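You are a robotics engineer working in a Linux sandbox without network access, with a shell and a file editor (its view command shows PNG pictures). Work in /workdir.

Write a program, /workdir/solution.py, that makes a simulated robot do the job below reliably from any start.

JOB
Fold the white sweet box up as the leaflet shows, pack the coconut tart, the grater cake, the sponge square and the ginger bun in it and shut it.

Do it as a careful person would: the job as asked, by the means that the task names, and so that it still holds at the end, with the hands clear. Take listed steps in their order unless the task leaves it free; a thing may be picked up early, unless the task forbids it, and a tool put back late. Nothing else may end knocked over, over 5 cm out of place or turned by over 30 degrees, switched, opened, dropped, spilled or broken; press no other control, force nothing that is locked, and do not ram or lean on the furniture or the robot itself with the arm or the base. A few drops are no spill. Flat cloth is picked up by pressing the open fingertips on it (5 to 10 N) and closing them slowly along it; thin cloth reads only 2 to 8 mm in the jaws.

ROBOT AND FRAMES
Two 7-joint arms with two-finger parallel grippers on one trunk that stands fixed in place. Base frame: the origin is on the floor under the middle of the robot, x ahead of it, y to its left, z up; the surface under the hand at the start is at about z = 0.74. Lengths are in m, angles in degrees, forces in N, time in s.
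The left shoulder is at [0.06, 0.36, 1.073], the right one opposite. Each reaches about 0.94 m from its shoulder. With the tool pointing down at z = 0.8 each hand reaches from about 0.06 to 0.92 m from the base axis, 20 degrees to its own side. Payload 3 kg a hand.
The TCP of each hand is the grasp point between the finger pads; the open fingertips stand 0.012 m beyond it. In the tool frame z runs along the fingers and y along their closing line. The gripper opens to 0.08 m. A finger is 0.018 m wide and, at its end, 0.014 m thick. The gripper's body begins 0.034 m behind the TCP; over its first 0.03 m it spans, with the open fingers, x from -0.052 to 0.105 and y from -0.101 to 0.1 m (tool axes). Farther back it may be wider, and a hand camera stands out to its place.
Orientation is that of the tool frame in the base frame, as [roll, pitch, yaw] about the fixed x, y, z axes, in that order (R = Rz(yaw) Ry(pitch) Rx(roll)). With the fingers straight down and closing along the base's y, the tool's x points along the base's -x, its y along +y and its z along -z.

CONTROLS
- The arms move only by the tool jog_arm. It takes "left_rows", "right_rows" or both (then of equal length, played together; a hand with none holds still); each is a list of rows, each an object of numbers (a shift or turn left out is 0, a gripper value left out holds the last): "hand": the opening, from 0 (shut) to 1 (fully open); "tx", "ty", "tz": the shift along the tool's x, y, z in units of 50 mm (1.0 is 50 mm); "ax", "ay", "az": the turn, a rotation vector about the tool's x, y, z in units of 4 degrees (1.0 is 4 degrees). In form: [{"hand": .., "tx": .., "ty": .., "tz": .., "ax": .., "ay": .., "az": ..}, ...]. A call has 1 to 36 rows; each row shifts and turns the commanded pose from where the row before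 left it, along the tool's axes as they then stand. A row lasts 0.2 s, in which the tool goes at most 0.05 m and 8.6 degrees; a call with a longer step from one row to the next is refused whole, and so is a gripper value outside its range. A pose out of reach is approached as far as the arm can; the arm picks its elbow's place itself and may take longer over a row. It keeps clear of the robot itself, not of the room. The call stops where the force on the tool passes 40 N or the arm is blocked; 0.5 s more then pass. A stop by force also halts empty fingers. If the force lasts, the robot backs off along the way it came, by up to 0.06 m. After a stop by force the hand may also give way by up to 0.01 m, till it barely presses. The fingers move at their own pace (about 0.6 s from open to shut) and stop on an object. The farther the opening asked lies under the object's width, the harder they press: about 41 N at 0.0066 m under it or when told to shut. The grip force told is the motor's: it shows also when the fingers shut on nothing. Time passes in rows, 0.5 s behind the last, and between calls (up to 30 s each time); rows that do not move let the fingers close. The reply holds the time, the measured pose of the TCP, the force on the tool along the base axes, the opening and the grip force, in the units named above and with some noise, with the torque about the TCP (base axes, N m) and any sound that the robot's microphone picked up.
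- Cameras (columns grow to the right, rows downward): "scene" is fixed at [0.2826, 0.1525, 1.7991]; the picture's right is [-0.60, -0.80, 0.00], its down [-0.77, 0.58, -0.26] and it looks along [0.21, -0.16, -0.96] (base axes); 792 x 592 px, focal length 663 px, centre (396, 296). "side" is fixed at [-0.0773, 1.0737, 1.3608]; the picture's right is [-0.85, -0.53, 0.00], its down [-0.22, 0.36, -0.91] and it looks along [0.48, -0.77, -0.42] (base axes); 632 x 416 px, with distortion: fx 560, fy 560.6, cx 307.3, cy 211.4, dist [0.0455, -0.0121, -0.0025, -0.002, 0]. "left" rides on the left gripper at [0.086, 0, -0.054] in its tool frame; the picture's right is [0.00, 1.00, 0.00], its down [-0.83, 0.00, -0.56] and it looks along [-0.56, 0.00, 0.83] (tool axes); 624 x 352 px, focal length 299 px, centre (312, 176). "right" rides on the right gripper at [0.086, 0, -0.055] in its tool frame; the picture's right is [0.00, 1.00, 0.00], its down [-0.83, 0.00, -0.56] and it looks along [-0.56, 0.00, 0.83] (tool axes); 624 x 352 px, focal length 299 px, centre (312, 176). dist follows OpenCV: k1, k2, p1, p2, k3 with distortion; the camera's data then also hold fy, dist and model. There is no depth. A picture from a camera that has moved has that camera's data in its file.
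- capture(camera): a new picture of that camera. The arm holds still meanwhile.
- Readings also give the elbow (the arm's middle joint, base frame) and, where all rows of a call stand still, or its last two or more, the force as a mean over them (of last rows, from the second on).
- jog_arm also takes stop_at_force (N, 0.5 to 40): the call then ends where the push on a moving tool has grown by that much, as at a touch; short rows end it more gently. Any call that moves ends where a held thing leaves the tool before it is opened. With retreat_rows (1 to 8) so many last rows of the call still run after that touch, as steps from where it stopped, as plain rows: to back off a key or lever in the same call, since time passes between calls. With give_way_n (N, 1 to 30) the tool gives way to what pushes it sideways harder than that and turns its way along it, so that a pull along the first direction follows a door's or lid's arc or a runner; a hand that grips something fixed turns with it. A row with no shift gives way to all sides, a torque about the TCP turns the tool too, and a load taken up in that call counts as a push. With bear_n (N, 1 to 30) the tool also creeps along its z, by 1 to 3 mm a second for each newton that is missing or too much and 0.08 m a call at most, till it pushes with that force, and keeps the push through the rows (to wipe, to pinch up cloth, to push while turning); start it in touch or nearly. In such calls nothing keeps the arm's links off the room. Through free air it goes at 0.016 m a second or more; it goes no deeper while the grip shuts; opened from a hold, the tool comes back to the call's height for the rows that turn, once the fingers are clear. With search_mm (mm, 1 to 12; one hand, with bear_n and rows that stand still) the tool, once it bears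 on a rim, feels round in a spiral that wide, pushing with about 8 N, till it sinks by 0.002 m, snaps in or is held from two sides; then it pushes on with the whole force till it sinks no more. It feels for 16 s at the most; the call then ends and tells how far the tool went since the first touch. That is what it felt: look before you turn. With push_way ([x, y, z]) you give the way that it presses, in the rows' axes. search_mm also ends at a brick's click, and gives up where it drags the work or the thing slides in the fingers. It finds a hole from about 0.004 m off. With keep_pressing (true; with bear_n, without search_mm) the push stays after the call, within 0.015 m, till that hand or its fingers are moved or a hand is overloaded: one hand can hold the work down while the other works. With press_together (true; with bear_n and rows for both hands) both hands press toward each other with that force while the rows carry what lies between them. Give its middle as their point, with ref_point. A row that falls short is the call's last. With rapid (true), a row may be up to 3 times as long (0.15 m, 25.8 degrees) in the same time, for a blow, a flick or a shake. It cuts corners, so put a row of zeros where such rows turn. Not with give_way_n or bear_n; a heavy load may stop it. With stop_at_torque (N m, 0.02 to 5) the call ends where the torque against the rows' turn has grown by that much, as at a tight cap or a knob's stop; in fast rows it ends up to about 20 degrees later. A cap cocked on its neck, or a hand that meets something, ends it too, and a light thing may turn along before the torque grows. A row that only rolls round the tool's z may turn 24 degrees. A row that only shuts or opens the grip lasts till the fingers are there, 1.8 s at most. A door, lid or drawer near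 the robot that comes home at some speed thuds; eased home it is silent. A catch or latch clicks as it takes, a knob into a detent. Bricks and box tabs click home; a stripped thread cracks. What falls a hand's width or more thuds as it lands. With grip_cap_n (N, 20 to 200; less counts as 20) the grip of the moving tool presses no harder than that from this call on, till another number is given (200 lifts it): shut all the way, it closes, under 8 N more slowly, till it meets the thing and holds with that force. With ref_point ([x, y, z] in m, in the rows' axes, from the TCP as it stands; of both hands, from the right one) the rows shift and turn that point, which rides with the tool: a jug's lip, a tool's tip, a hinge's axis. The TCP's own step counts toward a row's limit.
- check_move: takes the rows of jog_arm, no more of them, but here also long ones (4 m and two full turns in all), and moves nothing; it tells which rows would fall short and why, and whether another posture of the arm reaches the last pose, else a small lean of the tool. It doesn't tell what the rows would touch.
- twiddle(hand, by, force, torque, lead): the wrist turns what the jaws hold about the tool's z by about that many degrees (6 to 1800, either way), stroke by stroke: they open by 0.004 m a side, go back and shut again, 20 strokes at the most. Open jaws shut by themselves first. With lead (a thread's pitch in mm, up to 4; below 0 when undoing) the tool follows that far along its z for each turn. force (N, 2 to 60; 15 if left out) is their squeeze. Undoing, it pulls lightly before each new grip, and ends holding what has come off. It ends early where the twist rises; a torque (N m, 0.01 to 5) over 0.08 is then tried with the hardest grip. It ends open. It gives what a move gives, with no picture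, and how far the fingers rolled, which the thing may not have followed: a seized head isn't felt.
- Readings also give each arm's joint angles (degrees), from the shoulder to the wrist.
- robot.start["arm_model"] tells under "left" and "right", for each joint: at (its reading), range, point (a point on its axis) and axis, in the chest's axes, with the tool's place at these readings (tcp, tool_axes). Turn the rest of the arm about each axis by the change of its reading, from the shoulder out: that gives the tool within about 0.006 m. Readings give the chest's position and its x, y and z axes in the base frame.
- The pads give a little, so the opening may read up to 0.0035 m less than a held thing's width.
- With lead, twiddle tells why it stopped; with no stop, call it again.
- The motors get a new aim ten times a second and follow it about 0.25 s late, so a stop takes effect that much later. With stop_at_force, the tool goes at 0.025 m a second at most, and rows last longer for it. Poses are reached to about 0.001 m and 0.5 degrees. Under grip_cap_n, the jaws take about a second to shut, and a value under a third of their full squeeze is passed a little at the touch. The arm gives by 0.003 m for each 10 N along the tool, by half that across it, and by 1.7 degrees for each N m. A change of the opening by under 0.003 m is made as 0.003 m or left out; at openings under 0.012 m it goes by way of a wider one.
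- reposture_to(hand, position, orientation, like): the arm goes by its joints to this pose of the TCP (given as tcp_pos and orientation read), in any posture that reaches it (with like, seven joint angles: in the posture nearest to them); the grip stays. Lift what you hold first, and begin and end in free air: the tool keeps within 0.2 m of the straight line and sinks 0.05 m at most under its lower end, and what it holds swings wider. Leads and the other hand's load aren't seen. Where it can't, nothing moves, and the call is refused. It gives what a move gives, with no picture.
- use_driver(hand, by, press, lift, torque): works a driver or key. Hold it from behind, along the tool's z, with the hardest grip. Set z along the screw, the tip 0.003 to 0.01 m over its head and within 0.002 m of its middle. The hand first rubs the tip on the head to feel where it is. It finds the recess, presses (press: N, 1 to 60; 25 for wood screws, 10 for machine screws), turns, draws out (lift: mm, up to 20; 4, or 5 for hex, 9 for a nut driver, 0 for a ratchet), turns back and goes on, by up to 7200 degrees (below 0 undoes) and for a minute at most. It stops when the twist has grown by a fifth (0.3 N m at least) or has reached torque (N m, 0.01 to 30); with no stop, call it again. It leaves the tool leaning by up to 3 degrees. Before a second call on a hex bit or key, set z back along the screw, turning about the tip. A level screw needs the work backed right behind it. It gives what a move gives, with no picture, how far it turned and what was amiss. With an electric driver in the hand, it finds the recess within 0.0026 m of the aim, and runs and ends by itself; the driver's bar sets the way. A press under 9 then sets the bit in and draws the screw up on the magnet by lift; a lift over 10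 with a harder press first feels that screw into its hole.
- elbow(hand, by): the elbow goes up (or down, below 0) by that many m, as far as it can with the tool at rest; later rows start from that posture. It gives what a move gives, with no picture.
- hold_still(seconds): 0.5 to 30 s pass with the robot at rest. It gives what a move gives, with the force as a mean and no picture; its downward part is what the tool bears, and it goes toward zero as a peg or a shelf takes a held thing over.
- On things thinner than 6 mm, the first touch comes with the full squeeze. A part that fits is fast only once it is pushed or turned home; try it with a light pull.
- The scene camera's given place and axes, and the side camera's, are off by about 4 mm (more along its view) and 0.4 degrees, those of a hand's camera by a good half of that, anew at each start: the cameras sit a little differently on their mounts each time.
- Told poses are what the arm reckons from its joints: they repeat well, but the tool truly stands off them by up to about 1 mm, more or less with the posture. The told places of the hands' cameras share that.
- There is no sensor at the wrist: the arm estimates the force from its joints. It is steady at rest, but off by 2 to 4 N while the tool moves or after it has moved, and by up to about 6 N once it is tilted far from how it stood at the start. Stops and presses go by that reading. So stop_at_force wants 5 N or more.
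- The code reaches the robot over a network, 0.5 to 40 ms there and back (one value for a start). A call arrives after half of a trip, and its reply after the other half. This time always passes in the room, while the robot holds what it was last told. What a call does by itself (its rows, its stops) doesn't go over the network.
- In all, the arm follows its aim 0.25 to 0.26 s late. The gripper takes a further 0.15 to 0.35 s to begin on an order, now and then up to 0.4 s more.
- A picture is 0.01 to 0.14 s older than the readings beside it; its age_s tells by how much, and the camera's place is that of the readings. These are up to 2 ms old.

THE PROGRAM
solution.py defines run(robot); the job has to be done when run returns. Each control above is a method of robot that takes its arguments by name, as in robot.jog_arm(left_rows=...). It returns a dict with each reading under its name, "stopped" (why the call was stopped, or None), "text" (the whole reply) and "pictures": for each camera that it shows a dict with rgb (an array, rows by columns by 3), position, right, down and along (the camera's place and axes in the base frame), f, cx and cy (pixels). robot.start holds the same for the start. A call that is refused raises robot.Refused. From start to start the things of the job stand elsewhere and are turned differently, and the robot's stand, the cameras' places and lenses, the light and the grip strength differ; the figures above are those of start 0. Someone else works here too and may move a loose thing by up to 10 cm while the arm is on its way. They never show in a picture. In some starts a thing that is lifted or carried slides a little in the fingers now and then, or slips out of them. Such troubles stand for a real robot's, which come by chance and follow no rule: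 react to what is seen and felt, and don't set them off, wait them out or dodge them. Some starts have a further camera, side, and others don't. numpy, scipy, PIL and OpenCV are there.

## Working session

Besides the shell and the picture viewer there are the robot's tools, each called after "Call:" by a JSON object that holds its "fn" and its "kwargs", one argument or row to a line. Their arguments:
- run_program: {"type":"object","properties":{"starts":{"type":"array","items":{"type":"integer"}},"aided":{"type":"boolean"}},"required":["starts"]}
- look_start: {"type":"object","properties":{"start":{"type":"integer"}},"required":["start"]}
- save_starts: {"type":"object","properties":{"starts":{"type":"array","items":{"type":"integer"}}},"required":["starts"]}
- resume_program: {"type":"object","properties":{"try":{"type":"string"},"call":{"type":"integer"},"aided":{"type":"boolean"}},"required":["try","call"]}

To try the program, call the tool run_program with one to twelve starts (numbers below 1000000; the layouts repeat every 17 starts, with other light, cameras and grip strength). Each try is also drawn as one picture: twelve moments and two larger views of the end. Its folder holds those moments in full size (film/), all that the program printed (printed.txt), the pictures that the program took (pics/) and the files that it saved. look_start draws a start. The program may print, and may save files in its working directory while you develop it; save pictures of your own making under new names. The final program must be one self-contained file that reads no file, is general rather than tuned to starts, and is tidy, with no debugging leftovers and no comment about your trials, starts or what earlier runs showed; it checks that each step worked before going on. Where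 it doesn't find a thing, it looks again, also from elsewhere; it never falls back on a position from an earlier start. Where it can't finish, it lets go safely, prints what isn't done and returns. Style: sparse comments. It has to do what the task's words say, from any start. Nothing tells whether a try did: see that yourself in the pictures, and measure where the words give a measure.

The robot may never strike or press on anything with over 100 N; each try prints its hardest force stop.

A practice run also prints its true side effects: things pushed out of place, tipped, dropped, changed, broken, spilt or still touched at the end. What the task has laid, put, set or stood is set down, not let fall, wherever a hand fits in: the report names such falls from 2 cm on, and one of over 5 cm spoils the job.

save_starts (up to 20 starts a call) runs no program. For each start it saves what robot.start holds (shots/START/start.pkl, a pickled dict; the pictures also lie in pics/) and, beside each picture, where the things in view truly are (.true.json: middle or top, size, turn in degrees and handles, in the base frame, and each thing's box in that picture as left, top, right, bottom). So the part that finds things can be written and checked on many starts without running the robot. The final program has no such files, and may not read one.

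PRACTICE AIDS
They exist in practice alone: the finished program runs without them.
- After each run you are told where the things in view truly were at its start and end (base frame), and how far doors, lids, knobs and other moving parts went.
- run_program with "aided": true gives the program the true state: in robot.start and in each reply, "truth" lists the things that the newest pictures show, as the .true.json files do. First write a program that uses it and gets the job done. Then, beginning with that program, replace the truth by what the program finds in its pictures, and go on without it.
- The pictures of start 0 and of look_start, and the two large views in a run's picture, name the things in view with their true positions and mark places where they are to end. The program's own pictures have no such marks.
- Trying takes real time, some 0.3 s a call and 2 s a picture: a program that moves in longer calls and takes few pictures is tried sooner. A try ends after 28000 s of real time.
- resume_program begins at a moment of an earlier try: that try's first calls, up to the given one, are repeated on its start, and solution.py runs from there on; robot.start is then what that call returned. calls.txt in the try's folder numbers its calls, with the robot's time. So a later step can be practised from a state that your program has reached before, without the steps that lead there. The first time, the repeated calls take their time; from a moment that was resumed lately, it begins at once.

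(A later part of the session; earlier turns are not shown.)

```bash
cd /workdir && wc -l src/*.py && cat mk.sh && cat src/d_steps.py
```

```text
   465 src/a_core.py
    83 src/b_box.py
   400 src/c_sight.py
    38 src/cal.py
    46 src/cal2.py
    51 src/chain.py
     6 src/cr.py
  1034 src/d_steps.py
    79 src/dbg.py
     4 src/e_run.py
     6 src/ed.py
    21 src/es.py
    49 src/off.py
    15 src/plan_pic.py
    37 src/sim.py
    10 src/sv.py
    15 src/t_all.py
     9 src/t_survey.py
    19 src/t_x.py
    26 src/t_x_grip.py
    14 src/vl.py
    16 src/vs.py
  2443 total
#!/bin/sh
cd /workdir/src; if [ "$1" = final ]; then cat a_core.py b_box.py c_sight.py d_steps.py e_run.py; else cat a_core.py b_box.py c_sight.py d_steps.py dbg.py $1.py; fi > ../solution.py


# ---------------------------------------------------------------- poses on the box
# A "ways" function gives the variants of one hand's job: for each key, the poses that it has to pass.

def gaze(point, yaw, distance, lean=0.0):
    """The pose from which the hand's camera looks at a point, facing yaw."""
    return at(point, LENS + distance * V(-0.56, 0, 0.83), tool(yaw, lean))


def foot(u, v, z, R, width=0):
    """The pose with the lowest corner of the fingertips at height z and their middle over (u, v)."""
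    drop = 9 * abs(R[2, 0]) + (width / 2 + 14) * abs(R[2, 1])
    return at((u, v, z + drop), (0, 0, 12), R)


def raised(pose, z=80):
    return V(*pose[0][:2], z), pose[1]


def from_above(*poses, height=70):
    return [moved(poses[0], dz=height), *poses]


def hold_ways(places, yaws, leans, width=70, z=3):
    """Ways to press the card down with the fingertips."""
    return {(u, v, yaw, lean, roll): from_above(foot(u, v, z, tool(yaw, lean, roll), width))
            for u, v in places for yaw in yaws for lean, roll in leans}


class Crease:
    """A crease on the table at (u, v), whose panel lies toward yaw when flat; roll turns the hand round."""

    def __init__(self, u, v, yaw, length, roll=0):
        self.point, self.axes, self.length, self.roll = V(u, v, 1.5), Rz(yaw), length, roll

    def pose(self, out, up, lean, across=0.0, depth=12.0):
        """The jaws close across the crease; (out, up) is where the point (across, depth) of the tool goes."""
        lean = Ry(lean)
        p = V(out, 0, up) - lean @ V(across, 0, -depth)
        return self.point + self.axes @ p, self.axes @ lean @ tool(-90, 0, self.roll)

    def pad(self, a, squeeze):
        """The outer pad of the open jaws pressing on the panel's edge."""
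        return self.pose(self.length * cosd(a) + 1.5 * sind(a) - squeeze, self.length * sind(a) - 3.5, 3, 37)

    def bite(self, a, lean, depth):
        """The panel's edge between the jaws, which need not lie along it."""
        slant = abs(90 - lean - a)
        r = self.length - (depth + 3 * sind(slant)) / cosd(slant) / 2
        return self.pose(r * cosd(a), r * sind(a), lean, 0, 12 - depth / 2)

    def pinch(self, a, depth=11):
        return moved(self.bite(a, 90 - a, depth), dz=2)

    def lay(self, a, lean, push, width, r):
        """The outer fingertip on the back of a panel that is bent far over."""
        return self.pose(r * cosd(a) + 1.5 * sind(a), r * sind(a) - 1.5 * cosd(a) - push, lean, width / 2)


ROLLS = (0, 180)


def side(s, roll, v=0):
    return Crease(81.5 * s, v, 90 - 90 * s, 48.5, roll)


def front_end(roll):
    return Crease(0, -135.5, -90, 52.5, roll)


def front_wall(roll, v, z, across=0.0):
    return Crease(0, 0, -90, 0, roll).pose(-v, z - 1.5, 0, across)


def flap(roll):
    return Crease(0, 298, 90, 40, roll)


def wing(s, roll):
    return Crease(77 * s, 235, 90 - 90 * s, 41, roll)


def stroke_ways():
    return {r: from_above(c.pad(0, -6), c.pad(0, 7), c.pad(50, 2)) for r in ROLLS for c in [side(1, r, 25)]}


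def flip_ways(s):
    return {(r, top): from_above(c.bite(22, 22, 11), c.pinch(70), c.pinch(top))
            for top in (122, 110) for r in ROLLS for c in [side(s, r)]}


def tilted(crease, a):
    """The far side is held upright and lifted, so that the base turns up about the near side's crease."""
    return moved(crease.pinch(90), 163 * (cosd(a) - 1), 0, 163 * sind(a))


def tilt_ways():
    return {r: from_above(c.pinch(70), c.pinch(90), tilted(c, 46)) for r in ROLLS for c in [side(1, r, 22)]}


def overfold_pose(s, yaw, a):
    """The shut fingers push a side far over."""
    return V(s * (95.5 + 39 * cosd(a) + 1.5 * sind(a)), 10, 13.5 + 39 * sind(a) - 1.5 * cosd(a)), tool(yaw)


def overfold_ways(s, start=75):
    return {yaw: from_above(moved(way[0], 32 * s, 0, -6), *way)
            for yaw in (90, -90) for way in [[overfold_pose(s, yaw, a) for a in (start, 110, 166)]]}


EAR_TOP = {1: 158, -1: 108}


def ear_pose(s, e, roll, a, upright=86, lift=0):
    """The jaws, from above, on the ear at side s and end e."""
    name = f'{SIDES[s]} {ENDS[e]} ear'
    grasp = astride(s * (109 + e + lift), e * (129.5 + 4 * e), 90 - 90 * s, roll)
    return riding(name, {SIDES[s] + ' side': upright, name: a}, grasp)


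def ear_ways(s, e, a=-5, upright=86):
    return {r: [ear_pose(s, e, r, a, upright, 60)] + [ear_pose(s, e, r, b, upright) for b in (a, 75, EAR_TOP[e])]
            for r in (90, -90)}


def end_pose(roll, front, top):
    """The jaws on the end of the front wall's strip."""
    return moved(riding('inner', {'front': front, 'top': top}, astride(0, -177, -90, roll + 90)), dz=1)


def front_ways():
    return {r: from_above(c.pad(0, -5), c.pad(0, 7), c.bite(25, 22, 11), end_pose(r, 0, 68), end_pose(r, 78, 32))
            for r in ROLLS for c in [front_end(r)]}


# front wall's angle, bend of the strip beyond it, and how far along that strip the finger is
ROLL_OVER = [(38, 32, 45), (50, 60, 45), (62, 80, 45), (74, 95, 44), (82, 108, 30), (86, 130, 30), (88, 155, 29)]


def roll_pose(roll, front, bend, along):
    """The inner finger pushes the strip over the top, then hooks it down."""
    top = min(bend - 14, 90)
    _, v, z = spot_on('inner', {'front': front, 'top': top, 'inner': bend - top}, 0, -135.5 - along, 0)
    return front_wall(roll, v - 14 * (front + bend < 180), z, -26)


def roll_ways(front=38, bend=32):
    return {r: from_above(moved(roll_pose(r, front, bend, 45), dv=-16), roll_pose(r, *ROLL_OVER[3]),
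                          front_wall(r, -83.5, 5), height=45) for r in ROLLS}


def tipped(pose, a, lift=0.0):
    """The pose when the tray is tipped about its front edge."""
    return moved(about(pose, (0, -88, 0), Rx(a)), dz=lift)


def tray_ways(tip=30):
    """Ways to hold the tray by its front wall."""
    return {(r, lean): from_above(g, tipped(g, tip, tip), g) for lean in (0, 20) for r in ROLLS
            for g in [about(front_wall(r, -83.5, 27.5), (0, -83.5, 40), Ry(-lean))]}


UPRIGHT = V(86, 4, -14)


def flap_pose(roll, back, lid, bend, tip=0, out=0):
    """The jaws on the flap."""
    return tipped(riding('flap', {'back': back, 'lid': lid, 'flap': bend}, astride(0, 323 + out, 90, roll + 90)), tip, tip)


def flap_ways(back=0, lid=0, bend=0):
    tip = max(0, 30 - back - lid)
    return {r: [flap_pose(r, back, lid, bend, tip, 50), flap_pose(r, back, lid, bend, tip), flap_pose(r, *UPRIGHT),
                c.pinch(70, 15), c.pinch(122, 15), c.pose(-30, 5, 0)] for r in ROLLS for c in [flap(r)]}


def wing_ways(s):
    return {r: [c.pose(35, 130, 0), c.pinch(70, 15), c.pinch(122, 15)] for r in ROLLS for c in [wing(s, r)]}


def behind(total, tip=0):
    """The shut fingers on the outside of the lid, which stands at the angle `total` to the base."""
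    R = tool(90, np.interp(total + tip, (35, 55, 90, 130, 180), (55, 45, 30, 22, 8)))
    lid = np.interp(total, (0, 40, 90, 140, 180), (0, 8, 20, 50, 90))
    r = np.interp(total, (0, 90, 140, 180), (130, 148, 140, 135))
    p, P = tipped(riding('lid', {'back': total - lid, 'lid': lid}, (V(0, 135.5 + r, 0), np.eye(3))), tip, tip)
    return at(p - 9 * abs(P[:, 2] @ R[:, 0]) * P[:, 2], (0, 0, 12), R)


def raise_ways(start, tip, top):
    return {0: [moved(behind(start, tip), dv=75, dz=30), behind(start, tip), behind(start + 25, tip), behind(70), behind(top)]}


def rim_ways():
    return {0: from_above(at((0, -88, 51), (0, 0, 12), tool(-90, 35, 180)))}


def cheek(s, back, lid, u, lean):
    """A corner of the shut fingertips on a wing, at the distance u from the middle."""
    R = tool(90 - 102 * s, lean, 180)
    corner = np.sign(R.T @ V(-s, -0.01, 0)) * V(9, 14, 0) + V(0, 0, 12)
    return at(spot_on('lid', {'back': back, 'lid': lid}, s * u, 263.5, 23.5), corner, R)


LID_PATH = [(62, 28), (75, 36), (82, 46), (86, 58), (88, 72), (89, 77)]


def cheek_ways(s, back=43, lid=17):
    return {lean: from_above(cheek(s, back, lid, 115, lean), cheek(s, back, lid, 77, lean), cheek(s, 80, 40, 77, lean),
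                             cheek(s, 88, 72, 77, lean), height=40) for lean in (22, 15)}


def lid_press(lid, yaw):
    return at(spot_on('lid', {'back': 90, 'lid': lid}, 0, 270.5, 0), (0, 0, 12), tool(yaw))


def press_ways(lid=67):
    return {yaw: from_above(lid_press(lid, yaw), lid_press(90, yaw), height=55) for yaw in (0, 180, 90, -90)}


def place_ways():
    return {yaw: [(V(u, 36, z), tool(yaw + 90 * (u < 0))) for u in (34, -34) for z in (110, 23)] for yaw in [45]}


# stage: (the hand that holds, its ways, the ways of each job of the other hand)
PAIRS = {'stroke': ('right', hold_ways([(-45, -45)], (225, 250, 200), [(25, 180), (35, 180)]), stroke_ways()),
         'tilt': ('right', hold_ways([(-104, -45)], (225, 200), [(25, 180)], 0), tilt_ways()),
         'back': ('right', hold_ways([(0, -174)], [-90], [(10, 0), (5, 180)]),
                  *[ways for s in SIDES for ways in (overfold_ways(s), ear_ways(s, 1))]),
         'front': ('left', hold_ways([(0, 126)], [90], [(18, 180), (25, 0)]),
                   ear_ways(1, -1), ear_ways(-1, -1), front_ways(), roll_ways()),
         'lid': ('right', tray_ways(), flap_ways(), wing_ways(1), wing_ways(-1), raise_ways(-22, 30, 100)),
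         'bend': ('right', rim_ways(), raise_ways(20, 0, 135)),
         'shut': ('right', cheek_ways(-1), cheek_ways(1))}
SINGLES = {'far flip': (flip_ways(1), HANDS), 'near flip': (flip_ways(-1), HANDS), 'pack': (place_ways(), ['right'])}


# ---------------------------------------------------------------- handling the card

class Hands(Eyes):
    """Moves that several steps share."""

    def peek(self, hands, point, yaws, distance=330, leans=(0, 20, -12)):
        """Bring a hand's camera to bear on a point of the work frame."""
        ways = {(yaw, lean): [gaze(point, yaw, distance, lean)] for yaw in yaws for lean in leans}
        return self.start(self.choose(ways, hands))

    def arrive(self, plan, loose=()):
        """Go to the plan's first pose and look again from there."""
        hand = self.start(plan, busy=self.holder is not None)
        if self.look(hand, self.holder or 'scene', loose=loose) > 20:
            raise Trouble('the box has been moved')
        return hand

    def begin(self, ways, loose=()):
        """Choose a way for a job of the free hand, or of either, and go there; gives the hand and the way's key."""
        plan = self.choose(ways, [OTHER[self.holder]], True) if self.holder else self.choose(ways)
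        return self.arrive(plan, loose), plan.key

    def pair(self, stage):
        return self.choose_pair(*PAIRS[stage], together=stage == 'shut')

    def hold_down(self, stage, width=70, depth=8):
        plan = self.pair(stage)[0]
        hand = self.arrive(plan)
        self.grip(hand, width)
        self.go(hand, moved(plan.poses[-1], dz=6))
        self.holder = hand
        self.go(hand, moved(plan.poses[-1], dz=-depth), step=3)
        self.st('hold', hand)  #D
        if self.lag(hand)[2] < depth / 3:
            raise Trouble('the fingers do not bear on the card')

    def seize(self, hand, pose, thickness=2, opening=32, back=35):
        """Come in along the fingers and shut them on the card."""
        self.go(hand, (pose[0] - back * pose[1][:, 2], pose[1]), width=opening)
        self.wait(0.5)
        self.go(hand, pose, step=15)
        self.grip(hand, 0)
        self.st('seize', hand)  #D
        self.feel(hand, thickness)

    def feel(self, hand, thickness=2, slant=2.5):
        if not thickness - 1.2 < self.width(hand) < thickness + slant:
            raise Trouble('the card is not in the jaws')

    def let_go(self, hand, height=70):
        """Free the hand from the card and lift it."""
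        if 1 < self.width(hand) < 20:
            self.grip(hand, self.width(hand) + 20)
        p, R = self.pose(hand)
        p = p - 22 * R[:, 2]
        self.go(hand, (p, R), step=6)
        self.go(hand, (p + V(0, 0, height - 20), R))
        self.holder = None if hand == self.holder else self.holder

    def withdraw(self):
        """Let go of everything and put both arms aside."""
        hands = sorted(HANDS, key=lambda hand: hand == self.holder)
        for hand in hands:
            if self.pose(hand)[0][2] < 230:
                self.let_go(hand)
        self.holder = None
        self.park_both()

    def check(self, name, low, high, *cameras, loose=()):
        """Look at a crease that has been worked; it has to rest between two angles."""
        self.look(*cameras, loose=(name, *loose))
        if not low < self.angles[name] < high:
            raise Trouble(f'the {name} rests at {self.angles[name]:.0f} degrees')

    def drag(self, hand, crease, top):
        """Press a pad against a flat panel's edge and take it up with an even push; gives the pad's inward offset."""
        squeeze = 4.5
        self.go(hand, crease.pad(0, -3), step=3)
        for a in (0, *span(0, min(top, 24), 4), *span(min(top, 24), top, 8)):
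            self.go(hand, crease.pad(a, squeeze), step=2.5)
            squeeze += np.clip(np.interp(a, (16, 28), (3.2, 2.2)) - self.lag(hand) @ crease.axes[:, 0], -1.5, 1)
        return squeeze

    def stroke(self, hand, crease, top):
        """Raise a flat panel by its edge; True if that stayed on the pad.

        Eased down from a first small lift, the edge stays just off the table, so that the pad gets under its corner."""
        self.grip(hand, 74)
        self.go(hand, moved(crease.pad(0, -5), dz=6))
        squeeze = self.drag(hand, crease, 8)
        self.go(hand, crease.pad(4, squeeze), step=2)
        self.go(hand, crease.pad(4, -3), step=2)
        self.st('prelude', hand)  #D
        squeeze = self.drag(hand, crease, top)
        self.wait(1.5)
        self.st('stroke', hand)  #D
        held = self.last[hand + '_grip_force'] > 1.2
        self.go(hand, crease.pad(top, min(squeeze, 1)), crease.pad(top * 0.7, -1), crease.pad(top * 0.4, -7), step=6)
        self.shift(hand, dz=50)
        return held

    def flip(self, hand, crease, a):
        """Shut the jaws on a slightly raised panel and lift, so that it turns up between them."""
        lean = min(22, a) if a < 45 else max(90 - a, -20)
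        depth = min(11, (crease.length * sind(a) - 1.5 - 14 * sind(lean)) / cosd(lean))
        self.grip(hand, 34)
        self.go(hand, moved(crease.bite(a, lean, depth), dz=8))
< truncated lines 372-741 >
...go(hand, 100)
        for name in ('front', 'top', 'inner', 'far side', 'near side', 'far front ear', 'near front ear'):
            self.expect(name, 89.5, 1)

    def fold_lid_parts(self):
        self.make_room(LID_SPOT, 'lid', 'bend')
        plan = self.pair('lid')[0]
        hand, self.grasp = self.arrive(plan), plan.poses[1]
        self.seize(hand, self.grasp, 9, 34)
        self.holder = hand
        self.once(self.fold_flap)
        for s in SIDES:
            self.once(self.fold_wing, s)
        self.raise_lid(100)
        self.let_go(hand)

    def tip(self, a, b):
        self.go(self.holder, *[tipped(self.grasp, t, t if max(a, b) > 15 else 1) for t in span(a - 0.1, b, 5)], turn=4)

    def fold_flap(self):
        """Stand the back wall up by the flap; lay it down again to bend the flap over."""
        self.worked = ['back', 'lid', 'flap']
        back, lid, bend = (self.angles[name] for name in self.worked)
        tip = max(0, 30 - back - lid)
        hand, roll = self.begin(flap_ways(back, lid, bend))
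        crease = flap(roll)
        self.tip(0, tip)
        back -= tip / 10
        self.seize(hand, flap_pose(roll, back, lid, bend, tip), opening=76, back=50)
        steps, start = span(0, 1, 0.05), V(back, lid, bend)
        self.move({self.holder: [tipped(self.grasp, tip * (1 - t), tip * (1 - t)) for t in steps],
                   hand: [flap_pose(roll, *(start + (UPRIGHT - start) * t), tip * (1 - t)) for t in steps]}, step=20)
        self.wait(1)
        self.st('back up', *HANDS)  #D
        self.feel(hand)
        self.go(hand, *[flap_pose(roll, *(UPRIGHT * (1 - t) + V(0, 0, 70 * t))) for t in steps[:-1]], step=20)
        self.go(hand, crease.pinch(70, 15), step=6)
        self.swing(hand, crease, 70, 122, 15)
        self.st('122', *HANDS)  #D
        self.feel(hand)
        self.shift(hand, dz=-4, step=3)
        self.go(hand, crease.lay(124, -32, 3, 8, 25), width=8, step=3)
        self.go(hand, crease.lay(132, -31, 4, 8, 28), crease.lay(142, -26, 5, 8, 29), step=3)
        self.go(hand, crease.lay(150, -12, 5, 16, 29), *[crease.lay(a, 0, 4, 16, 29) for a in span(150, 170, 6)],
                width=16, step=4)
        self.wait(4)
        self.st('flat', hand)  #D
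        self.go(hand, *[crease.lay(a, 0, 0, 16, 29) for a in span(170, 135, 12)], step=6)
        self.shift(hand, dz=100, step=15)
        for name, a in (('flap', 100), ('back', 4), ('lid', 0)):
            self.expect(name, a, 4)
        self.check('flap', 88, 125, hand, 'scene')

    def fold_wing(self, s):
        """With the tray tipped the wing is off the table; the jaws close on it as the tray comes down."""
        name = SIDES[s] + ' wing'
        self.worked = [name]
        hand, roll = self.begin(wing_ways(s))
        crease = wing(s, roll)
        pinch = crease.pinch(70, 15)
        self.grip(hand, 50)
        self.tip(0, 12)
        self.go(hand, moved(pinch, 16 * s, 0, 70), moved(pinch, 16 * s), step=15)
        self.go(hand, moved(pinch, 8 * s), step=4)
        self.go(hand, moved(pinch, 4 * s), width=28, step=3)
        self.st('half', hand)  #D
        self.move({self.holder: [self.grasp], hand: [pinch]}, step=6, turn=4, widths={hand: 0})
        self.wait(0.5)
        self.st('down', *HANDS)  #D
        self.feel(hand)
        self.expect(name, self.bend(hand, crease, 70, 122, 15))
        self.check(name, 58, 100, hand, 'scene')

    def raise_lid(self, top):
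        """Push the lid up from behind, let its creases take a set and ease it back."""
        self.worked = ['back', 'lid']
        total = self.angles['back'] + self.angles['lid']
        tip = 30 if total < 22 else 0
        start = total - 22 if tip else total - 12
        ways = raise_ways(start, tip, top)
        hand, _ = self.begin(ways)
        self.grip(hand, 0)
        if tip:
            self.tip(0, tip)
        self.go(hand, behind(start, tip), step=20)
        self.go(hand, *[behind(a, tip) for a in span(start, total + 8, 5)], step=15)
        if tip:
            self.move({self.holder: [tipped(self.grasp, t, t) for t in span(tip, 0, 4)],
                       hand: [behind(total + 45 - t * 37 / tip, t) for t in span(tip, 0, 4)]}, step=15)
        self.go(hand, *[behind(a) for a in span(total + 8 + 37 * bool(tip), top, 6)], step=15)
        self.wait(4)
        self.st('raised', *HANDS)  #D
        rest = 0.75 * top - 38
        self.go(hand, *[behind(a) for a in span(top, rest - 10, 6)], step=15)
        self.shift(hand, dv=75, dz=30)
        self.expect('back', 0.75 * rest, 6)
        self.expect('lid', 0.25 * rest, 6)
        self.check('back', 15, 90, 'scene', hand, self.holder, loose=['lid'])

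    def bend_lid(self):
        self.make_room(SHUT_SPOT, 'bend', 'pack', 'shut')
        plan = self.pair('bend')[0]
        hand = self.arrive(plan)
        self.grip(hand, 40)
        self.go(hand, moved(plan.poses[1], dz=6))
        self.holder = hand
        self.go(hand, moved(plan.poses[1], dz=-4), step=3)
        self.st('rim', hand)  #D
        self.raise_lid(135)
        self.let_go(hand)
        self.make_room(SHUT_SPOT, 'shut', 'pack')
        self.make_room(SHUT_SPOT, 'pack', 'shut')

    def grasps(self, name):
        """The yaws at which the open fingers come down round a sweet clear of the other sweets and of the walls."""
        point, turn = self.sweets[name]
        others, gaps = [self.things[other] for other in self.sweets if other != name], {}
        for yaw in turn + np.arange(0, 360, 45 if SWEETS[name][1] is BROWN else 90):
            tips = point + grid((-9, 9), (-48, -34, 34, 48), [12]) @ Rz(yaw).T
            beyond = (np.abs((tips - self.origin) @ self.axes)[:, :2] - (81.5, 84)).max(1)
            gaps[yaw - self.spot[2]] = min(block_gap(tips, others).min(), np.abs(beyond).min() - 3)
        return [yaw for yaw, gap in gaps.items() if gap > min(max(gaps.values()) - 1, 6)]

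    def pack_way(self, name, grasp, lean, place):
        """The poses that take a sweet to its place in the box; a square one is gripped by the sides next to `grasp`."""
        point, turn = self.sweets[name]
        u, v, z = self.local((point, np.eye(3)))[0]
        if SWEETS[name][1] is not BROWN:
            grasp += (turn - self.spot[2] - grasp + 45) % 90 - 45
        here, there = foot(u, v, z + 5 - lean / 10, tool(grasp, lean)), (V(*SWEETS[name][3], 20), tool(place))
        return [raised(here, 110), here, raised(here), raised(there), there]

    def pack_ways(self, name):
        """Ways to pack a sweet; the camera keeps off the lid."""
        inside, (u, v) = self.in_box(self.sweets[name][0]), SWEETS[name][3]
        places = [yaw for yaw in ((45, 225) if u * v > 0 else (135, -45)) if v < 0 or sind(yaw) > 0]
        grasps = [yaw for yaw in self.grasps(name) if not inside or sind(yaw) > -0.1]
        return {(grasp, lean, place): self.pack_way(name, grasp, lean, place)
                for lean in ((0,) if inside else (0, 20)) for grasp in grasps for place in places}

    def locate(self, name):
        """Find a sweet, from ever more places."""
        self.things.pop(name, None)
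        if self.find_sweet(self.views('scene', *HANDS), name):
            return
        self.park_both()
        views = self.views('scene')
        self.find_board(views)
        for hand, y in (('right', -200), ('left', 200), ('right', 100)):
            if self.find_sweet(views, name):
                return
            self.start(self.choose({0: [self.local(gaze((600, y, self.table), 0, 450, 18))]}, [hand]))
            views = self.views(hand)
        if not self.find_sweet(views, name):
            raise Trouble(f'the {name} was not found')

    def stays(self, hand, name, limit):
        """Look whether a sweet is still where it was."""
        was = self.sweets.pop(name)[0]
        return self.find_sweet(self.views(hand), name, was) and np.linalg.norm(self.sweets[name][0] - was) < limit

    def in_place(self, name):
        point = self.local((self.sweets[name][0], np.eye(3)))[0]
        return np.linalg.norm(point[:2] - SWEETS[name][3]) < 12

    def pack(self, name):
        """Look at a sweet from above and again from close by, then take it; two like looks from above also do."""
        self.worked, before = [], np.inf
        for _ in range(7):
            if name not in self.sweets:
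                self.locate(name)
            if self.in_place(name):
                return self.packed.add(name)
            plan = self.choose(self.pack_ways(name), near=('board', *SWEETS))
            hand = self.start(plan)
            self.grip(hand, 68)
            if self.stays(hand, name, 12):
                log(self.n, 'sweet', self.sweet_error(name))  #D
                point, (above, *way) = self.sweets[name][0], self.pack_way(name, *plan.key)
                self.go(hand, above, moved(way[0], dz=24), step=18)
                if self.stays(hand, name, 6) or np.linalg.norm(point - before) < 4:
                    self.transfer(hand, name, *way)
                else:
                    self.go(hand, above)
                before = point
        raise Trouble(f'the {name} does not stay put')

    def transfer(self, hand, name, grasp, lifted, over, place):
        """Take a sweet to its place and look whether it is there; if that is cut short, put it back."""
        self.go(hand, grasp, step=12)
        self.sweets.pop(name, None)
        home, self.laden = self.world(grasp), hand
        try:
            self.take(hand, name)
            self.go(hand, lifted, step=15)
            self.keep(hand, name)
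            self.go(hand, over, step=30)
            self.look(hand, 'scene')
            self.keep(hand, name)
            self.go(hand, over, moved(place, dz=8), step=18)
            self.go(hand, moved(place, dz=0.5), step=3)
            self.st('placed', hand)  #D
        except Trouble:
            if self.squeeze(hand) > 0.3:
                home = self.local(home)
                self.go(hand, raised(self.pose(hand)), raised(home), home, step=15)
            raise
        finally:
            self.laden = None
            self.grip(hand, self.width(hand) + 14)
            self.go(hand, raised(self.pose(hand), 110), step=20)
        self.find_sweet(self.views(hand), name, self.world(place)[0])
        name in self.sweets and log(self.n, 'sweet', self.sweet_error(name))  #D

    def squeeze(self, hand):
        """The grip's force, as a mean of some readings."""
        return np.mean([self.call('hold_still', seconds=0.5)[hand + '_grip_force'] for _ in range(3)])

    def take(self, hand, name):
        """Close the jaws bit by bit till they hold the sweet too lightly to dent it."""
        for width in SWEETS[name][2]:
            self.grip(hand, width)
            self.wait(0.7)
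            force = self.squeeze(hand)
            log(self.n, 'take', width, self.width(hand), force)  #D
            if force > 0.5 and width < 50:
                break
        self.keep(hand, name)

    def keep(self, hand, name):
        force = self.squeeze(hand)
        log(self.n, 'keep', self.width(hand), force)  #D
        if force < 0.3:
            raise Trouble(f'the {name} is not between the jaws')

    def fold_lid_in(self):
        """Both hands press the wings in and take the lid down till the wings are inside the walls."""
        self.worked = ['back', 'lid']
        self.make_room(SHUT_SPOT, 'shut')
        self.park_both()
        self.peek(HANDS, (0, 130, 70), (20, -20, 50), 380)
        self.look(*CAMERAS, loose=['back', 'lid'])
        back, lid = self.angles['back'], self.angles['lid']
        plans = self.choose_pair('right', cheek_ways(-1, back, lid), cheek_ways(1, back, lid), together=True)
        self.start(plans[0])
        self.start(plans[1], True)
        if self.look(*CAMERAS) > 20:
            raise Trouble('the box has been moved')

        def both(stages, **pace):
            self.move({plan.hand: [cheek(s, *stage, plan.key) for stage in stages] for s, plan in zip((-1, 1), plans)}, **pace)

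        back, lid = self.angles['back'], self.angles['lid']
        both([(back, lid, 115)], widths=dict.fromkeys(HANDS, 0), step=15)
        both([(back, lid, 96)], step=10)
        both([(back, lid, 77.5)], step=3)
        self.st('squeezed', *HANDS)  #D
        for stage in LID_PATH:
            if sum(stage) > back + lid + 8:
                both([(*stage, 77.5)], step=8)
                self.st('path', *HANDS)  #D
        self.wait(6)
        self.st('set', *HANDS)  #D
        both([(*LID_PATH[-1], 100)], step=5)
        self.move({hand: [moved(self.pose(hand), dz=70)] for hand in HANDS})
        for name, a in (('back', 90), ('lid', 67), ('far wing', 90), ('near wing', 90)):
            self.expect(name, a)
        self.check('lid', 52, 95, *CAMERAS, loose=['back'])

    def shut_lid(self):
        lid = min(self.angles['lid'], 85)
        hand, yaw = self.begin(press_ways(lid))
        self.grip(hand, 0)
        self.go(hand, moved(lid_press(lid, yaw), dz=12), step=20)
        self.go(hand, *[lid_press(a, yaw) for a in span(lid - 4, 91.5, 4)], step=3)
        self.wait(4)
        self.st('pressed', hand)  #D
        self.shift(hand, dz=80)
        self.expect('lid', 90)
        self.expect('flap', 92)
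        self.check('lid', 87, 180, self.peek(HANDS, (0, -30, 40), (20, 40, 0, -20, 160), 240, (-25, -15)), 'scene')

    def steps(self):
        return [(self.survey,), (self.fold_side, 1), (self.fold_side, -1), (self.fold_back_corners,), (self.fold_front,),
                (self.fold_lid_parts,), (self.bend_lid,), *[(self.pack, name) for name in SWEETS],
                (self.fold_lid_in,), (self.shut_lid,)]

    def recover(self):
        """Let go, and find out how things stand now."""
        self.withdraw()
        if self.top:
            views = self.views('scene')
            for hand, yaws in zip(HANDS, ((-40, -70), (50, 20))):
                with suppress(Trouble):
                    views += self.views(self.peek([hand], (0, 40, 20), yaws, 400))
            self.look(views=views, loose=self.worked)

    def attempt(self, step, *args):
        """Try a step till it is done, or till it has failed some times at the same point."""
        failures = []
        while failures.count(len(self.done)) < TRIES:
            try:
                if failures:
                    self.recover()
                self.once(step, *args)
                return True
            except Trouble as trouble:
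                print(f'{step.__name__}: {trouble}')
                log(self.n, 'TROUBLE', trouble)  #D
                self.st('halt', *HANDS)  #D
                failures.append(len(self.done))
        return False

    def work(self):
        steps = self.steps()
        while steps and self.attempt(*steps[0]):
            steps.pop(0)
        with suppress(Trouble):
            self.withdraw()
        print('Not done: ' + ', '.join(' '.join([step.__name__, *map(str, args)]) for step, *args in steps) if steps else 'Done.')
```

```bash
cd /workdir && sed -n 335,740p src/d_steps.py
```

```text
        held = self.last[hand + '_grip_force'] > 1.2
        self.go(hand, crease.pad(top, min(squeeze, 1)), crease.pad(top * 0.7, -1), crease.pad(top * 0.4, -7), step=6)
        self.shift(hand, dz=50)
        return held

    def flip(self, hand, crease, a):
        """Shut the jaws on a slightly raised panel and lift, so that it turns up between them."""
        lean = min(22, a) if a < 45 else max(90 - a, -20)
        depth = min(11, (crease.length * sind(a) - 1.5 - 14 * sind(lean)) / cosd(lean))
        self.grip(hand, 34)
        self.go(hand, moved(crease.bite(a, lean, depth), dz=8))
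        self.go(hand, crease.bite(a, lean, depth), step=3)
        self.grip(hand, 0)
        self.st('shut', hand)  #D
        self.go(hand, *[moved(crease.bite(b, lean, depth), dz=1) for b in span(a - 1, 90 - lean, 10)], step=6)
        self.wait(0.5)
        self.st('flip', hand)  #D
        self.feel(hand, slant=8)
        return 90 - lean, depth

    def swing(self, hand, crease, a, b, depth=11):
        self.go(hand, *[crease.pinch(c, depth) for c in span(a - 0.1, b, 5)], step=8, turn=5)

    def bend(self, hand, crease, a, top, depth=11):
        """Bend a held panel over, let the crease take a set and ease the panel back; gives its likely angle."""
        self.swing(hand, crease, a, top, depth)
        self.wait(4)
        self.st('bent', hand)  #D
        self.feel(hand, slant=8)
        self.swing(hand, crease, top, 0.6 * top, depth)
        self.let_go(hand)
        return 0.59 * top - 3

    # ------------------------------------------------------------ finding room on the table

    def clearance(self, spot, overhang=15):
        """How far the box would be there from other things, and from hanging too far over the table's edge."""
        P = np.vstack([(C + np.roll(C, 1, 0) * t) / (1 + t) for C in corners(self.angles).values() for t in (0, 0.5, 2)])
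        P = V(*spot[:2], self.table) + P @ Rz(spot[2]).T
        others = self.blocks(but=('tray', 'lid', *self.packed))
        x, low, high = self.top
        return min(block_gap(P, others).min(), overhang + min(P[:, 0].min() - x, P[:, 1].min() - low, high - P[:, 1].max()))

    def room(self, spot, stages):
        """The least room that the arms would have for some stages with the box there; failing ones go to the front."""
        here, self.spot = self.spot, V(*spot)
        try:
            least = np.inf
            for stage in list(stages):
                least = min(least, (self.pair(stage)[0] if stage in PAIRS else self.choose(*SINGLES[stage])).room)
            return least
        except Trouble:
            stages.insert(0, stages.pop(stages.index(stage)))
            return 0
        finally:
            self.spot = here

    def slide_path(self, spot):
        """Spots on a way to another that keeps off other things, or None."""
        least = min(self.clearance(self.spot), 12) - 3
        for via in ((self.spot + spot) / 2, V(*spot[:2], self.spot[2]), V(*self.spot[:2], spot[2]),
                    V(self.spot[0], spot[1], self.spot[2]), V(spot[0], *self.spot[1:])):
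            way = [a + (b - a) * t for a, b in ((self.spot, via), (via, spot)) for t in (0.25, 0.5, 0.75, 1)]
            if min(map(self.clearance, way)) > least:
                return way
        return None

    def along(self, pose, spot):
        """Where a pose ends up when it goes with the box to another spot."""
        return self.local((V(*spot[:2], self.table) + Rz(spot[2]) @ pose[0], Rz(spot[2]) @ pose[1]))

    def make_room(self, best, *stages):
        """Move the box, if need be, to where the arms can do the first of the stages, and if possible all."""
        def fine(spot, stages, margin):
            return self.clearance(spot) > margin - 8 and self.room(spot, stages) > margin

        if fine(self.spot, [stages[0]], 10):
            return
        spots = V(*best) + grid(np.arange(-160, 101, 32), np.arange(-105, 211, 35), np.arange(-36, 37, 12))
        spots = spots[np.argsort([np.linalg.norm((s - best) * (1, 1, 3)) + 0.2 * np.linalg.norm((s - self.spot) * (1, 1, 3))
                                  for s in spots])]
        spots = [spot for spot in spots if self.clearance(spot) > 12][:90]
        for wanted, margin, count in ((list(stages), 15, 20), ([stages[0]], 15, 45), ([stages[0]], 3, 90)):
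            if margin < 10 and fine(self.spot, wanted, margin):
                return
            for spot in spots[:count]:
                if fine(spot, wanted, margin) and self.carry(spot):
                    return
        if self.room(self.spot, [stages[0]]) <= 0:
            raise Trouble('there is no room to go on')

    def carry(self, spot):
        """Slide the box to a spot by its far side, or by its front wall once that is made; False if there is no way."""
        way = self.slide_path(spot)
        walled, a = self.angles['front'] > 80, self.angles['far side']
        if walled:
            handles = {key: (poses[1], tipped(poses[1], 3, 3)) for key, poses in tray_ways().items()}
        else:
            handles = {r: (side(1, r, 40).pinch(a, 14), moved(side(1, r, 40).pinch(a, 14), dz=1.5)) for r in ROLLS}
        try:
            plan = way and self.choose({key: from_above(g) + [self.along(up, s) for s in way[1::2]]
                                        for key, (g, up) in handles.items()})
        except Trouble:
            return False
        if not plan:
            return False
        log(self.n, 'carry', self.spot, spot)  #D
        hand, (g, up) = self.arrive(plan), handles[plan.key]
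        self.seize(hand, g, 9 if walled else 2)
        self.go(hand, up, *[self.along(up, s) for s in way], self.along(g, spot), step=14, turn=3)
        self.spot = V(*spot)
        self.note_box()
        self.let_go(hand)
        self.look(hand, 'scene')
        return True

    def nudge(self):
        """Push the flat blank by an edge to where its far side can be folded."""
        stages, least = ['far flip', 'stroke'], min(self.clearance(self.spot, 200), 12) - 3
        for reach in (30, 55, 80, 110, 150):
            for yaw, edge in ((0, (130, 65)), (-90, (0, -191)), (180, (-130, 65)), (90, (0, 338))):
                d = Rz(yaw)[:, 0]
                spot = self.spot - reach * self.axes @ d
                if self.clearance(spot, 130) < least or self.room(spot, stages) < 15:
                    continue
                push = {(lean, r): [foot(*(edge + d[:2] * (9 + k)), z, tool(yaw, lean, r), 76)
                                    for k, z in ((10, 70), (10, 5), (10, 0), (-reach, 0))]
                        for lean in (0, -12) for r in ROLLS}
                try:
                    plan = self.choose(push)
                except Trouble:
                    continue
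                log(self.n, 'nudge', yaw, reach)  #D
                hand = self.arrive(plan)
                self.grip(hand, 76)
                self.go(hand, plan.poses[1])
                self.go(hand, plan.poses[2], step=3)
                self.go(hand, plan.poses[3], step=6)
                self.st('nudged', hand)  #D
                self.spot = self.spot - reach * self.axes @ d
                self.go(hand, moved(self.pose(hand), *(5 * d[:2]), 5), moved(self.pose(hand), dz=70))
                return self.look(hand, 'scene')
        raise Trouble('there is no room to lift the side')


# ---------------------------------------------------------------- the job

# where both arms reach best: for the tray's walls, for the lid, and for shutting
TRAY_SPOT, LID_SPOT, SHUT_SPOT = (560, 200, 4), (575, 195, 2), (560, 120, 20)
TRIES = 4


class Job(Hands):
    def __init__(self, robot):
        super().__init__(robot)
        self.done, self.packed, self.worked = set(), set(), ()

    def once(self, step, *args):
        if (step.__name__, *args) not in self.done:
            log(self.n, '==', step.__name__, *args, 't=%.0f' % self.last['t'])  #D
            step(*args)
            self.done.add((step.__name__, *args))
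            self.barred = {hand: [] for hand in HANDS}

    def survey(self):
        self.park_both()
        views = [self.view('scene')]
        for hand, y in zip(HANDS, (250, -150)):
            self.start(self.choose({0: [self.local(gaze((560, y, self.table), 0, 500, 18))]}, [hand]))
        views += [self.view(hand) for hand in HANDS]
        self.find_top(views)
        self.find_leaflet(views)
        self.find_board(views)
        self.search_box(self.blind(views), (self.top[0] - 20, 800), (-100, 500), (-75, 75))
        self.note_box()
        close = views[:1]
        for hand, v in zip(HANDS, (140, -140)):
            for yaws in ((-80, -55, -30), (0, 25), (80, 55, 110)):
                with suppress(Trouble):
                    plan = self.choose({(yaw, lean): [gaze((80, v, 0), yaw, d, lean) for d in (330, 150)]
                                        for yaw in yaws for lean in (0, 20, -12)}, [hand])
                    close.append(self.view(self.start(plan)))
                    self.go(hand, plan.poses[1])
                    close.append(self.view(hand))
                    self.go(hand, plan.poses[0])
        if self.fit(self.blind(close)) < 0.7:
            raise Trouble('the blank was not found')
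        self.learn(1)
        self.doubt = dict.fromkeys(CREASES, 0.7)
        self.note_box()
        for name in SWEETS:
            self.find_sweet(views, name)

    def lift_far_side(self):
        if self.room(self.spot, ['far flip', 'stroke']) < 8:
            self.nudge()
        self.hold_down('stroke')
        hand, roll = self.begin(stroke_ways())
        for _ in range(5):
            held = self.stroke(hand, side(1, roll, 25), 53)
            self.expect('far side', 22 if held else 4)
            self.look(hand, self.holder, loose=['far side'])
            if self.angles['far side'] > 14:
                return self.let_go(self.holder)
        raise Trouble('the far side slips off the pad')

    def fold_side(self, s):
        name = SIDES[s] + ' side'
        self.worked = ['far side', name]
        if self.angles[name] < 12:
            self.lift_far_side() if s > 0 else self.lift_near_side()
        hand, (roll, top) = self.begin(flip_ways(s))
        a, depth = self.flip(hand, side(s, roll), self.angles[name])
        self.expect(name, self.bend(hand, side(s, roll), a, top, depth))
        self.check(name, 52, 100, hand, 'scene')

    def lift_near_side(self):
        self.make_room(TRAY_SPOT, 'tilt', 'near flip', 'back', 'front', 'lid')
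        self.hold_down('tilt', 0)
        hand, roll = self.begin(tilt_ways())
        crease = side(1, roll, 22)
        self.seize(hand, crease.pinch(70), opening=40)
        self.swing(hand, crease, 70, 90)
        self.go(hand, *[tilted(crease, t) for t in span(0, 48, 8)], step=10)
        self.wait(3)
        self.st('tilt', *HANDS)  #D
        self.feel(hand)
        self.go(hand, *[tilted(crease, t) for t in span(48, 24, 8)], step=15)
        holder = self.holder
        self.shift(holder, dz=30, step=6)
        self.shift(holder, -30, -60, 50)
        self.holder = None
        self.go(hand, tilted(crease, 12), tilted(crease, 2), step=15)
        self.go(hand, tilted(crease, 0), step=3)
        self.swing(hand, crease, 90, 70)
        self.let_go(hand)
        self.expect('near side', 20)
        self.check('near side', 12, 45, *CAMERAS)
        self.make_room(TRAY_SPOT, 'near flip', 'back', 'front', 'lid')

    def fold_back_corners(self):
        self.make_room(TRAY_SPOT, 'back', 'front', 'lid')
        self.hold_down('back', 78, 9)
        for s in SIDES:
            self.once(self.overfold_side, s)
        for s in SIDES:
            self.once(self.fold_ear, s, 1)
        self.let_go(self.holder)

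    def overfold_side(self, s):
        """Push a side so far over that it rests upright."""
        name = SIDES[s] + ' side'
        self.worked, start = [name], min(self.angles[name] + 18, 89)
        ways = overfold_ways(s, start)
        hand, yaw = self.begin(ways)
        self.grip(hand, 0)
        self.go(hand, ways[yaw][1], step=25)
        self.go(hand, *[overfold_pose(s, yaw, a) for a in span(start - 10, 146, 10)], step=10)
        for a in span(146, 167, 2.5):
            if self.lag(hand)[2] < 8.3 and self.height(hand) > 34.8:
                self.go(hand, overfold_pose(s, yaw, a))
        self.wait(4)
        self.st('over', hand)  #D
        height = self.height(hand)
        back = [overfold_pose(s, yaw, a) for a in span(160, 88, 10)]
        self.go(hand, *back, moved(back[-1], 8 * s), step=15)
        self.shift(hand, dz=60)
        self.expect(name, 86)
        for end in ENDS.values():
            self.expect(f'{SIDES[s]} {end} ear', -10, 6)
        self.check(name, 76, 100, hand, self.holder)
        if height > 36.5:
            raise Trouble(f'the {name} did not go far enough over')

    def fold_ear(self, s, e):
        name, top = f'{SIDES[s]} {ENDS[e]} ear', EAR_TOP[e]
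        self.worked = [name]
        a, upright = self.angles[name], min(self.angles[SIDES[s] + ' side'], 86)
        hand, roll = self.begin(ear_ways(s, e, a, upright))

        def turn(a, b):
            self.go(hand, *[ear_pose(s, e, roll, c, upright) for c in span(a, b, 8)], turn=8.3)

        self.seize(hand, ear_pose(s, e, roll, a, upright), opening=36)
        turn(a - 5, top)
        self.wait(3)
        self.st('ear', hand)  #D
        self.feel(hand)
        turn(top, 0.59 * top)
        self.let_go(hand, 60)
        self.expect(name, 0.59 * top - 3)
        self.check(name, 0.59 * top - 18, 0.59 * top + 15, hand, self.holder)

    def fold_front(self):
        self.make_room(TRAY_SPOT, 'front', 'lid')
        self.hold_down('front', depth=7)
        for s in SIDES:
            self.once(self.fold_ear, s, -1)
        self.once(self.raise_front)
        self.roll_front()

    def raise_front(self):
        self.worked = ['front', 'top']
        hand, roll = self.begin(front_ways())
        crease = front_end(roll)
        for _ in range(6):
            if self.angles['top'] + self.angles['inner'] > 16:
                break
            held = self.stroke(hand, crease, 68)
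            self.expect('top', 21 if held else 4)
            self.expect('inner', 1 if held else 0, 1)
            self.look(hand, self.holder, loose=['top'])
        else:
            raise Trouble('the front strip slips off the pad')
        self.flip(hand, crease, self.angles['top'] + self.angles['inner'])
        self.go(hand, *[end_pose(roll, 78 * t, 68 - 36 * t) for t in span(0, 1, 0.085)], step=8, turn=5)
        self.wait(3)
        self.st('front up', hand)  #D
        self.feel(hand)
        self.go(hand, *[end_pose(roll, front, 32) for front in span(78, 46, 8)], step=10)
        self.let_go(hand, 50)
        for name, a in (('front', 38), ('top', 26), ('inner', 6), ('far side', 84), ('near side', 84),
                        ('far front ear', 63), ('near front ear', 63)):
            self.expect(name, a, 4)
        self.check('front', 25, 70, hand, self.holder, loose=['top'])

    def ease(self, hand, pose):
        """Push the strip to a pose; where it catches on the ears, let them slip back and push again."""
        for _ in range(4):
            self.go(hand, pose, step=6)
            self.st('roll', hand)  #D
            if self.lag(hand)[2] < 7.5:
                return
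            self.shift(hand, 0, -8, 12, step=6)
            self.st('eased', hand)  #D
        raise Trouble('the strip catches on the ears')

    def roll_front(self):
        self.worked = ['front', 'top', 'inner']
        front, bend = self.angles['front'], self.angles['top'] + self.angles['inner']
        ways = roll_ways(front, bend)
        hand, roll = self.begin(ways)
        self.grip(hand, 52)
        self.go(hand, ways[roll][1], step=20)
        for stage in ROLL_OVER:
            if sum(stage[:2]) > front + bend:
                self.ease(hand, roll_pose(roll, *stage))
        self.go(hand, front_wall(roll, -85, 31), width=36, step=6)
        self.go(hand, front_wall(roll, -74, 17), step=4)
        self.st('hooked', hand)  #D
        self.let_go(self.holder)
        self.lock_front(hand, roll)

    def lock_front(self, hand, roll):
        """Pinch the wall together, then bear on its top with the palm while the tabs pass their slots."""
        clicks = self.clicks
        for z in (16, 11, 10, 10):
            self.go(hand, front_wall(roll, -83.5, z), step=3)
            self.grip(hand, 0)
            self.wait(2)
            self.st('pinched', hand)  #D
            shut = self.width(hand) < 10.5
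            self.grip(hand, self.width(hand) + 5)
            if shut:
                break
        for width, z in ((10.3, 3), (9.6, 2), (10.8, 4), (0, 1), (10, 0), (0, 3)):
            self.go(hand, front_wall(roll, -83.5, z), step=3)
            self.st('palm', hand)  #D
            self.grip(hand, width)
            self.wait(1)
            self.st('slot', hand)  #D
            self.grip(hand, 14)
            self.go(hand, front_wall(roll, -83.5, 7), step=1)
            if self.clicks >= clicks + 2:
                break
        else:
            self.go(hand, front_wall(roll, -55, 16), width=76)
            raise Trouble('the tabs do not click')
        self.go(hand, front_wall(roll, -83.5, 0), step=3)
        self.st('top', hand)  #D
        self.let_go(hand, 100)
        for name in ('front', 'top', 'inner', 'far side', 'near side', 'far front ear', 'near front ear'):
            self.expect(name, 89.5, 1)

    def fold_lid_parts(self):
        self.make_room(LID_SPOT, 'lid', 'bend')
        plan = self.pair('lid')[0]
        hand, self.grasp = self.arrive(plan), plan.poses[1]
        self.seize(hand, self.grasp, 9, 34)
        self.holder = hand
        self.once(self.fold_flap)
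        for s in SIDES:
            self.once(self.fold_wing, s)
        self.raise_lid(100)
        self.let_go(hand)

    def tip(self, a, b):
        self.go(self.holder, *[tipped(self.grasp, t, t if max(a, b) > 15 else 1) for t in span(a - 0.1, b, 5)], turn=4)

    def fold_flap(self):
        """Stand the back wall up by the flap; lay it down again to bend the flap over."""
        self.worked = ['back', 'lid', 'flap']
        back, lid, bend = (self.angles[name] for name in self.worked)
        tip = max(0, 30 - back - lid)
        hand, roll = self.begin(flap_ways(back, lid, bend))
        crease = flap(roll)
```

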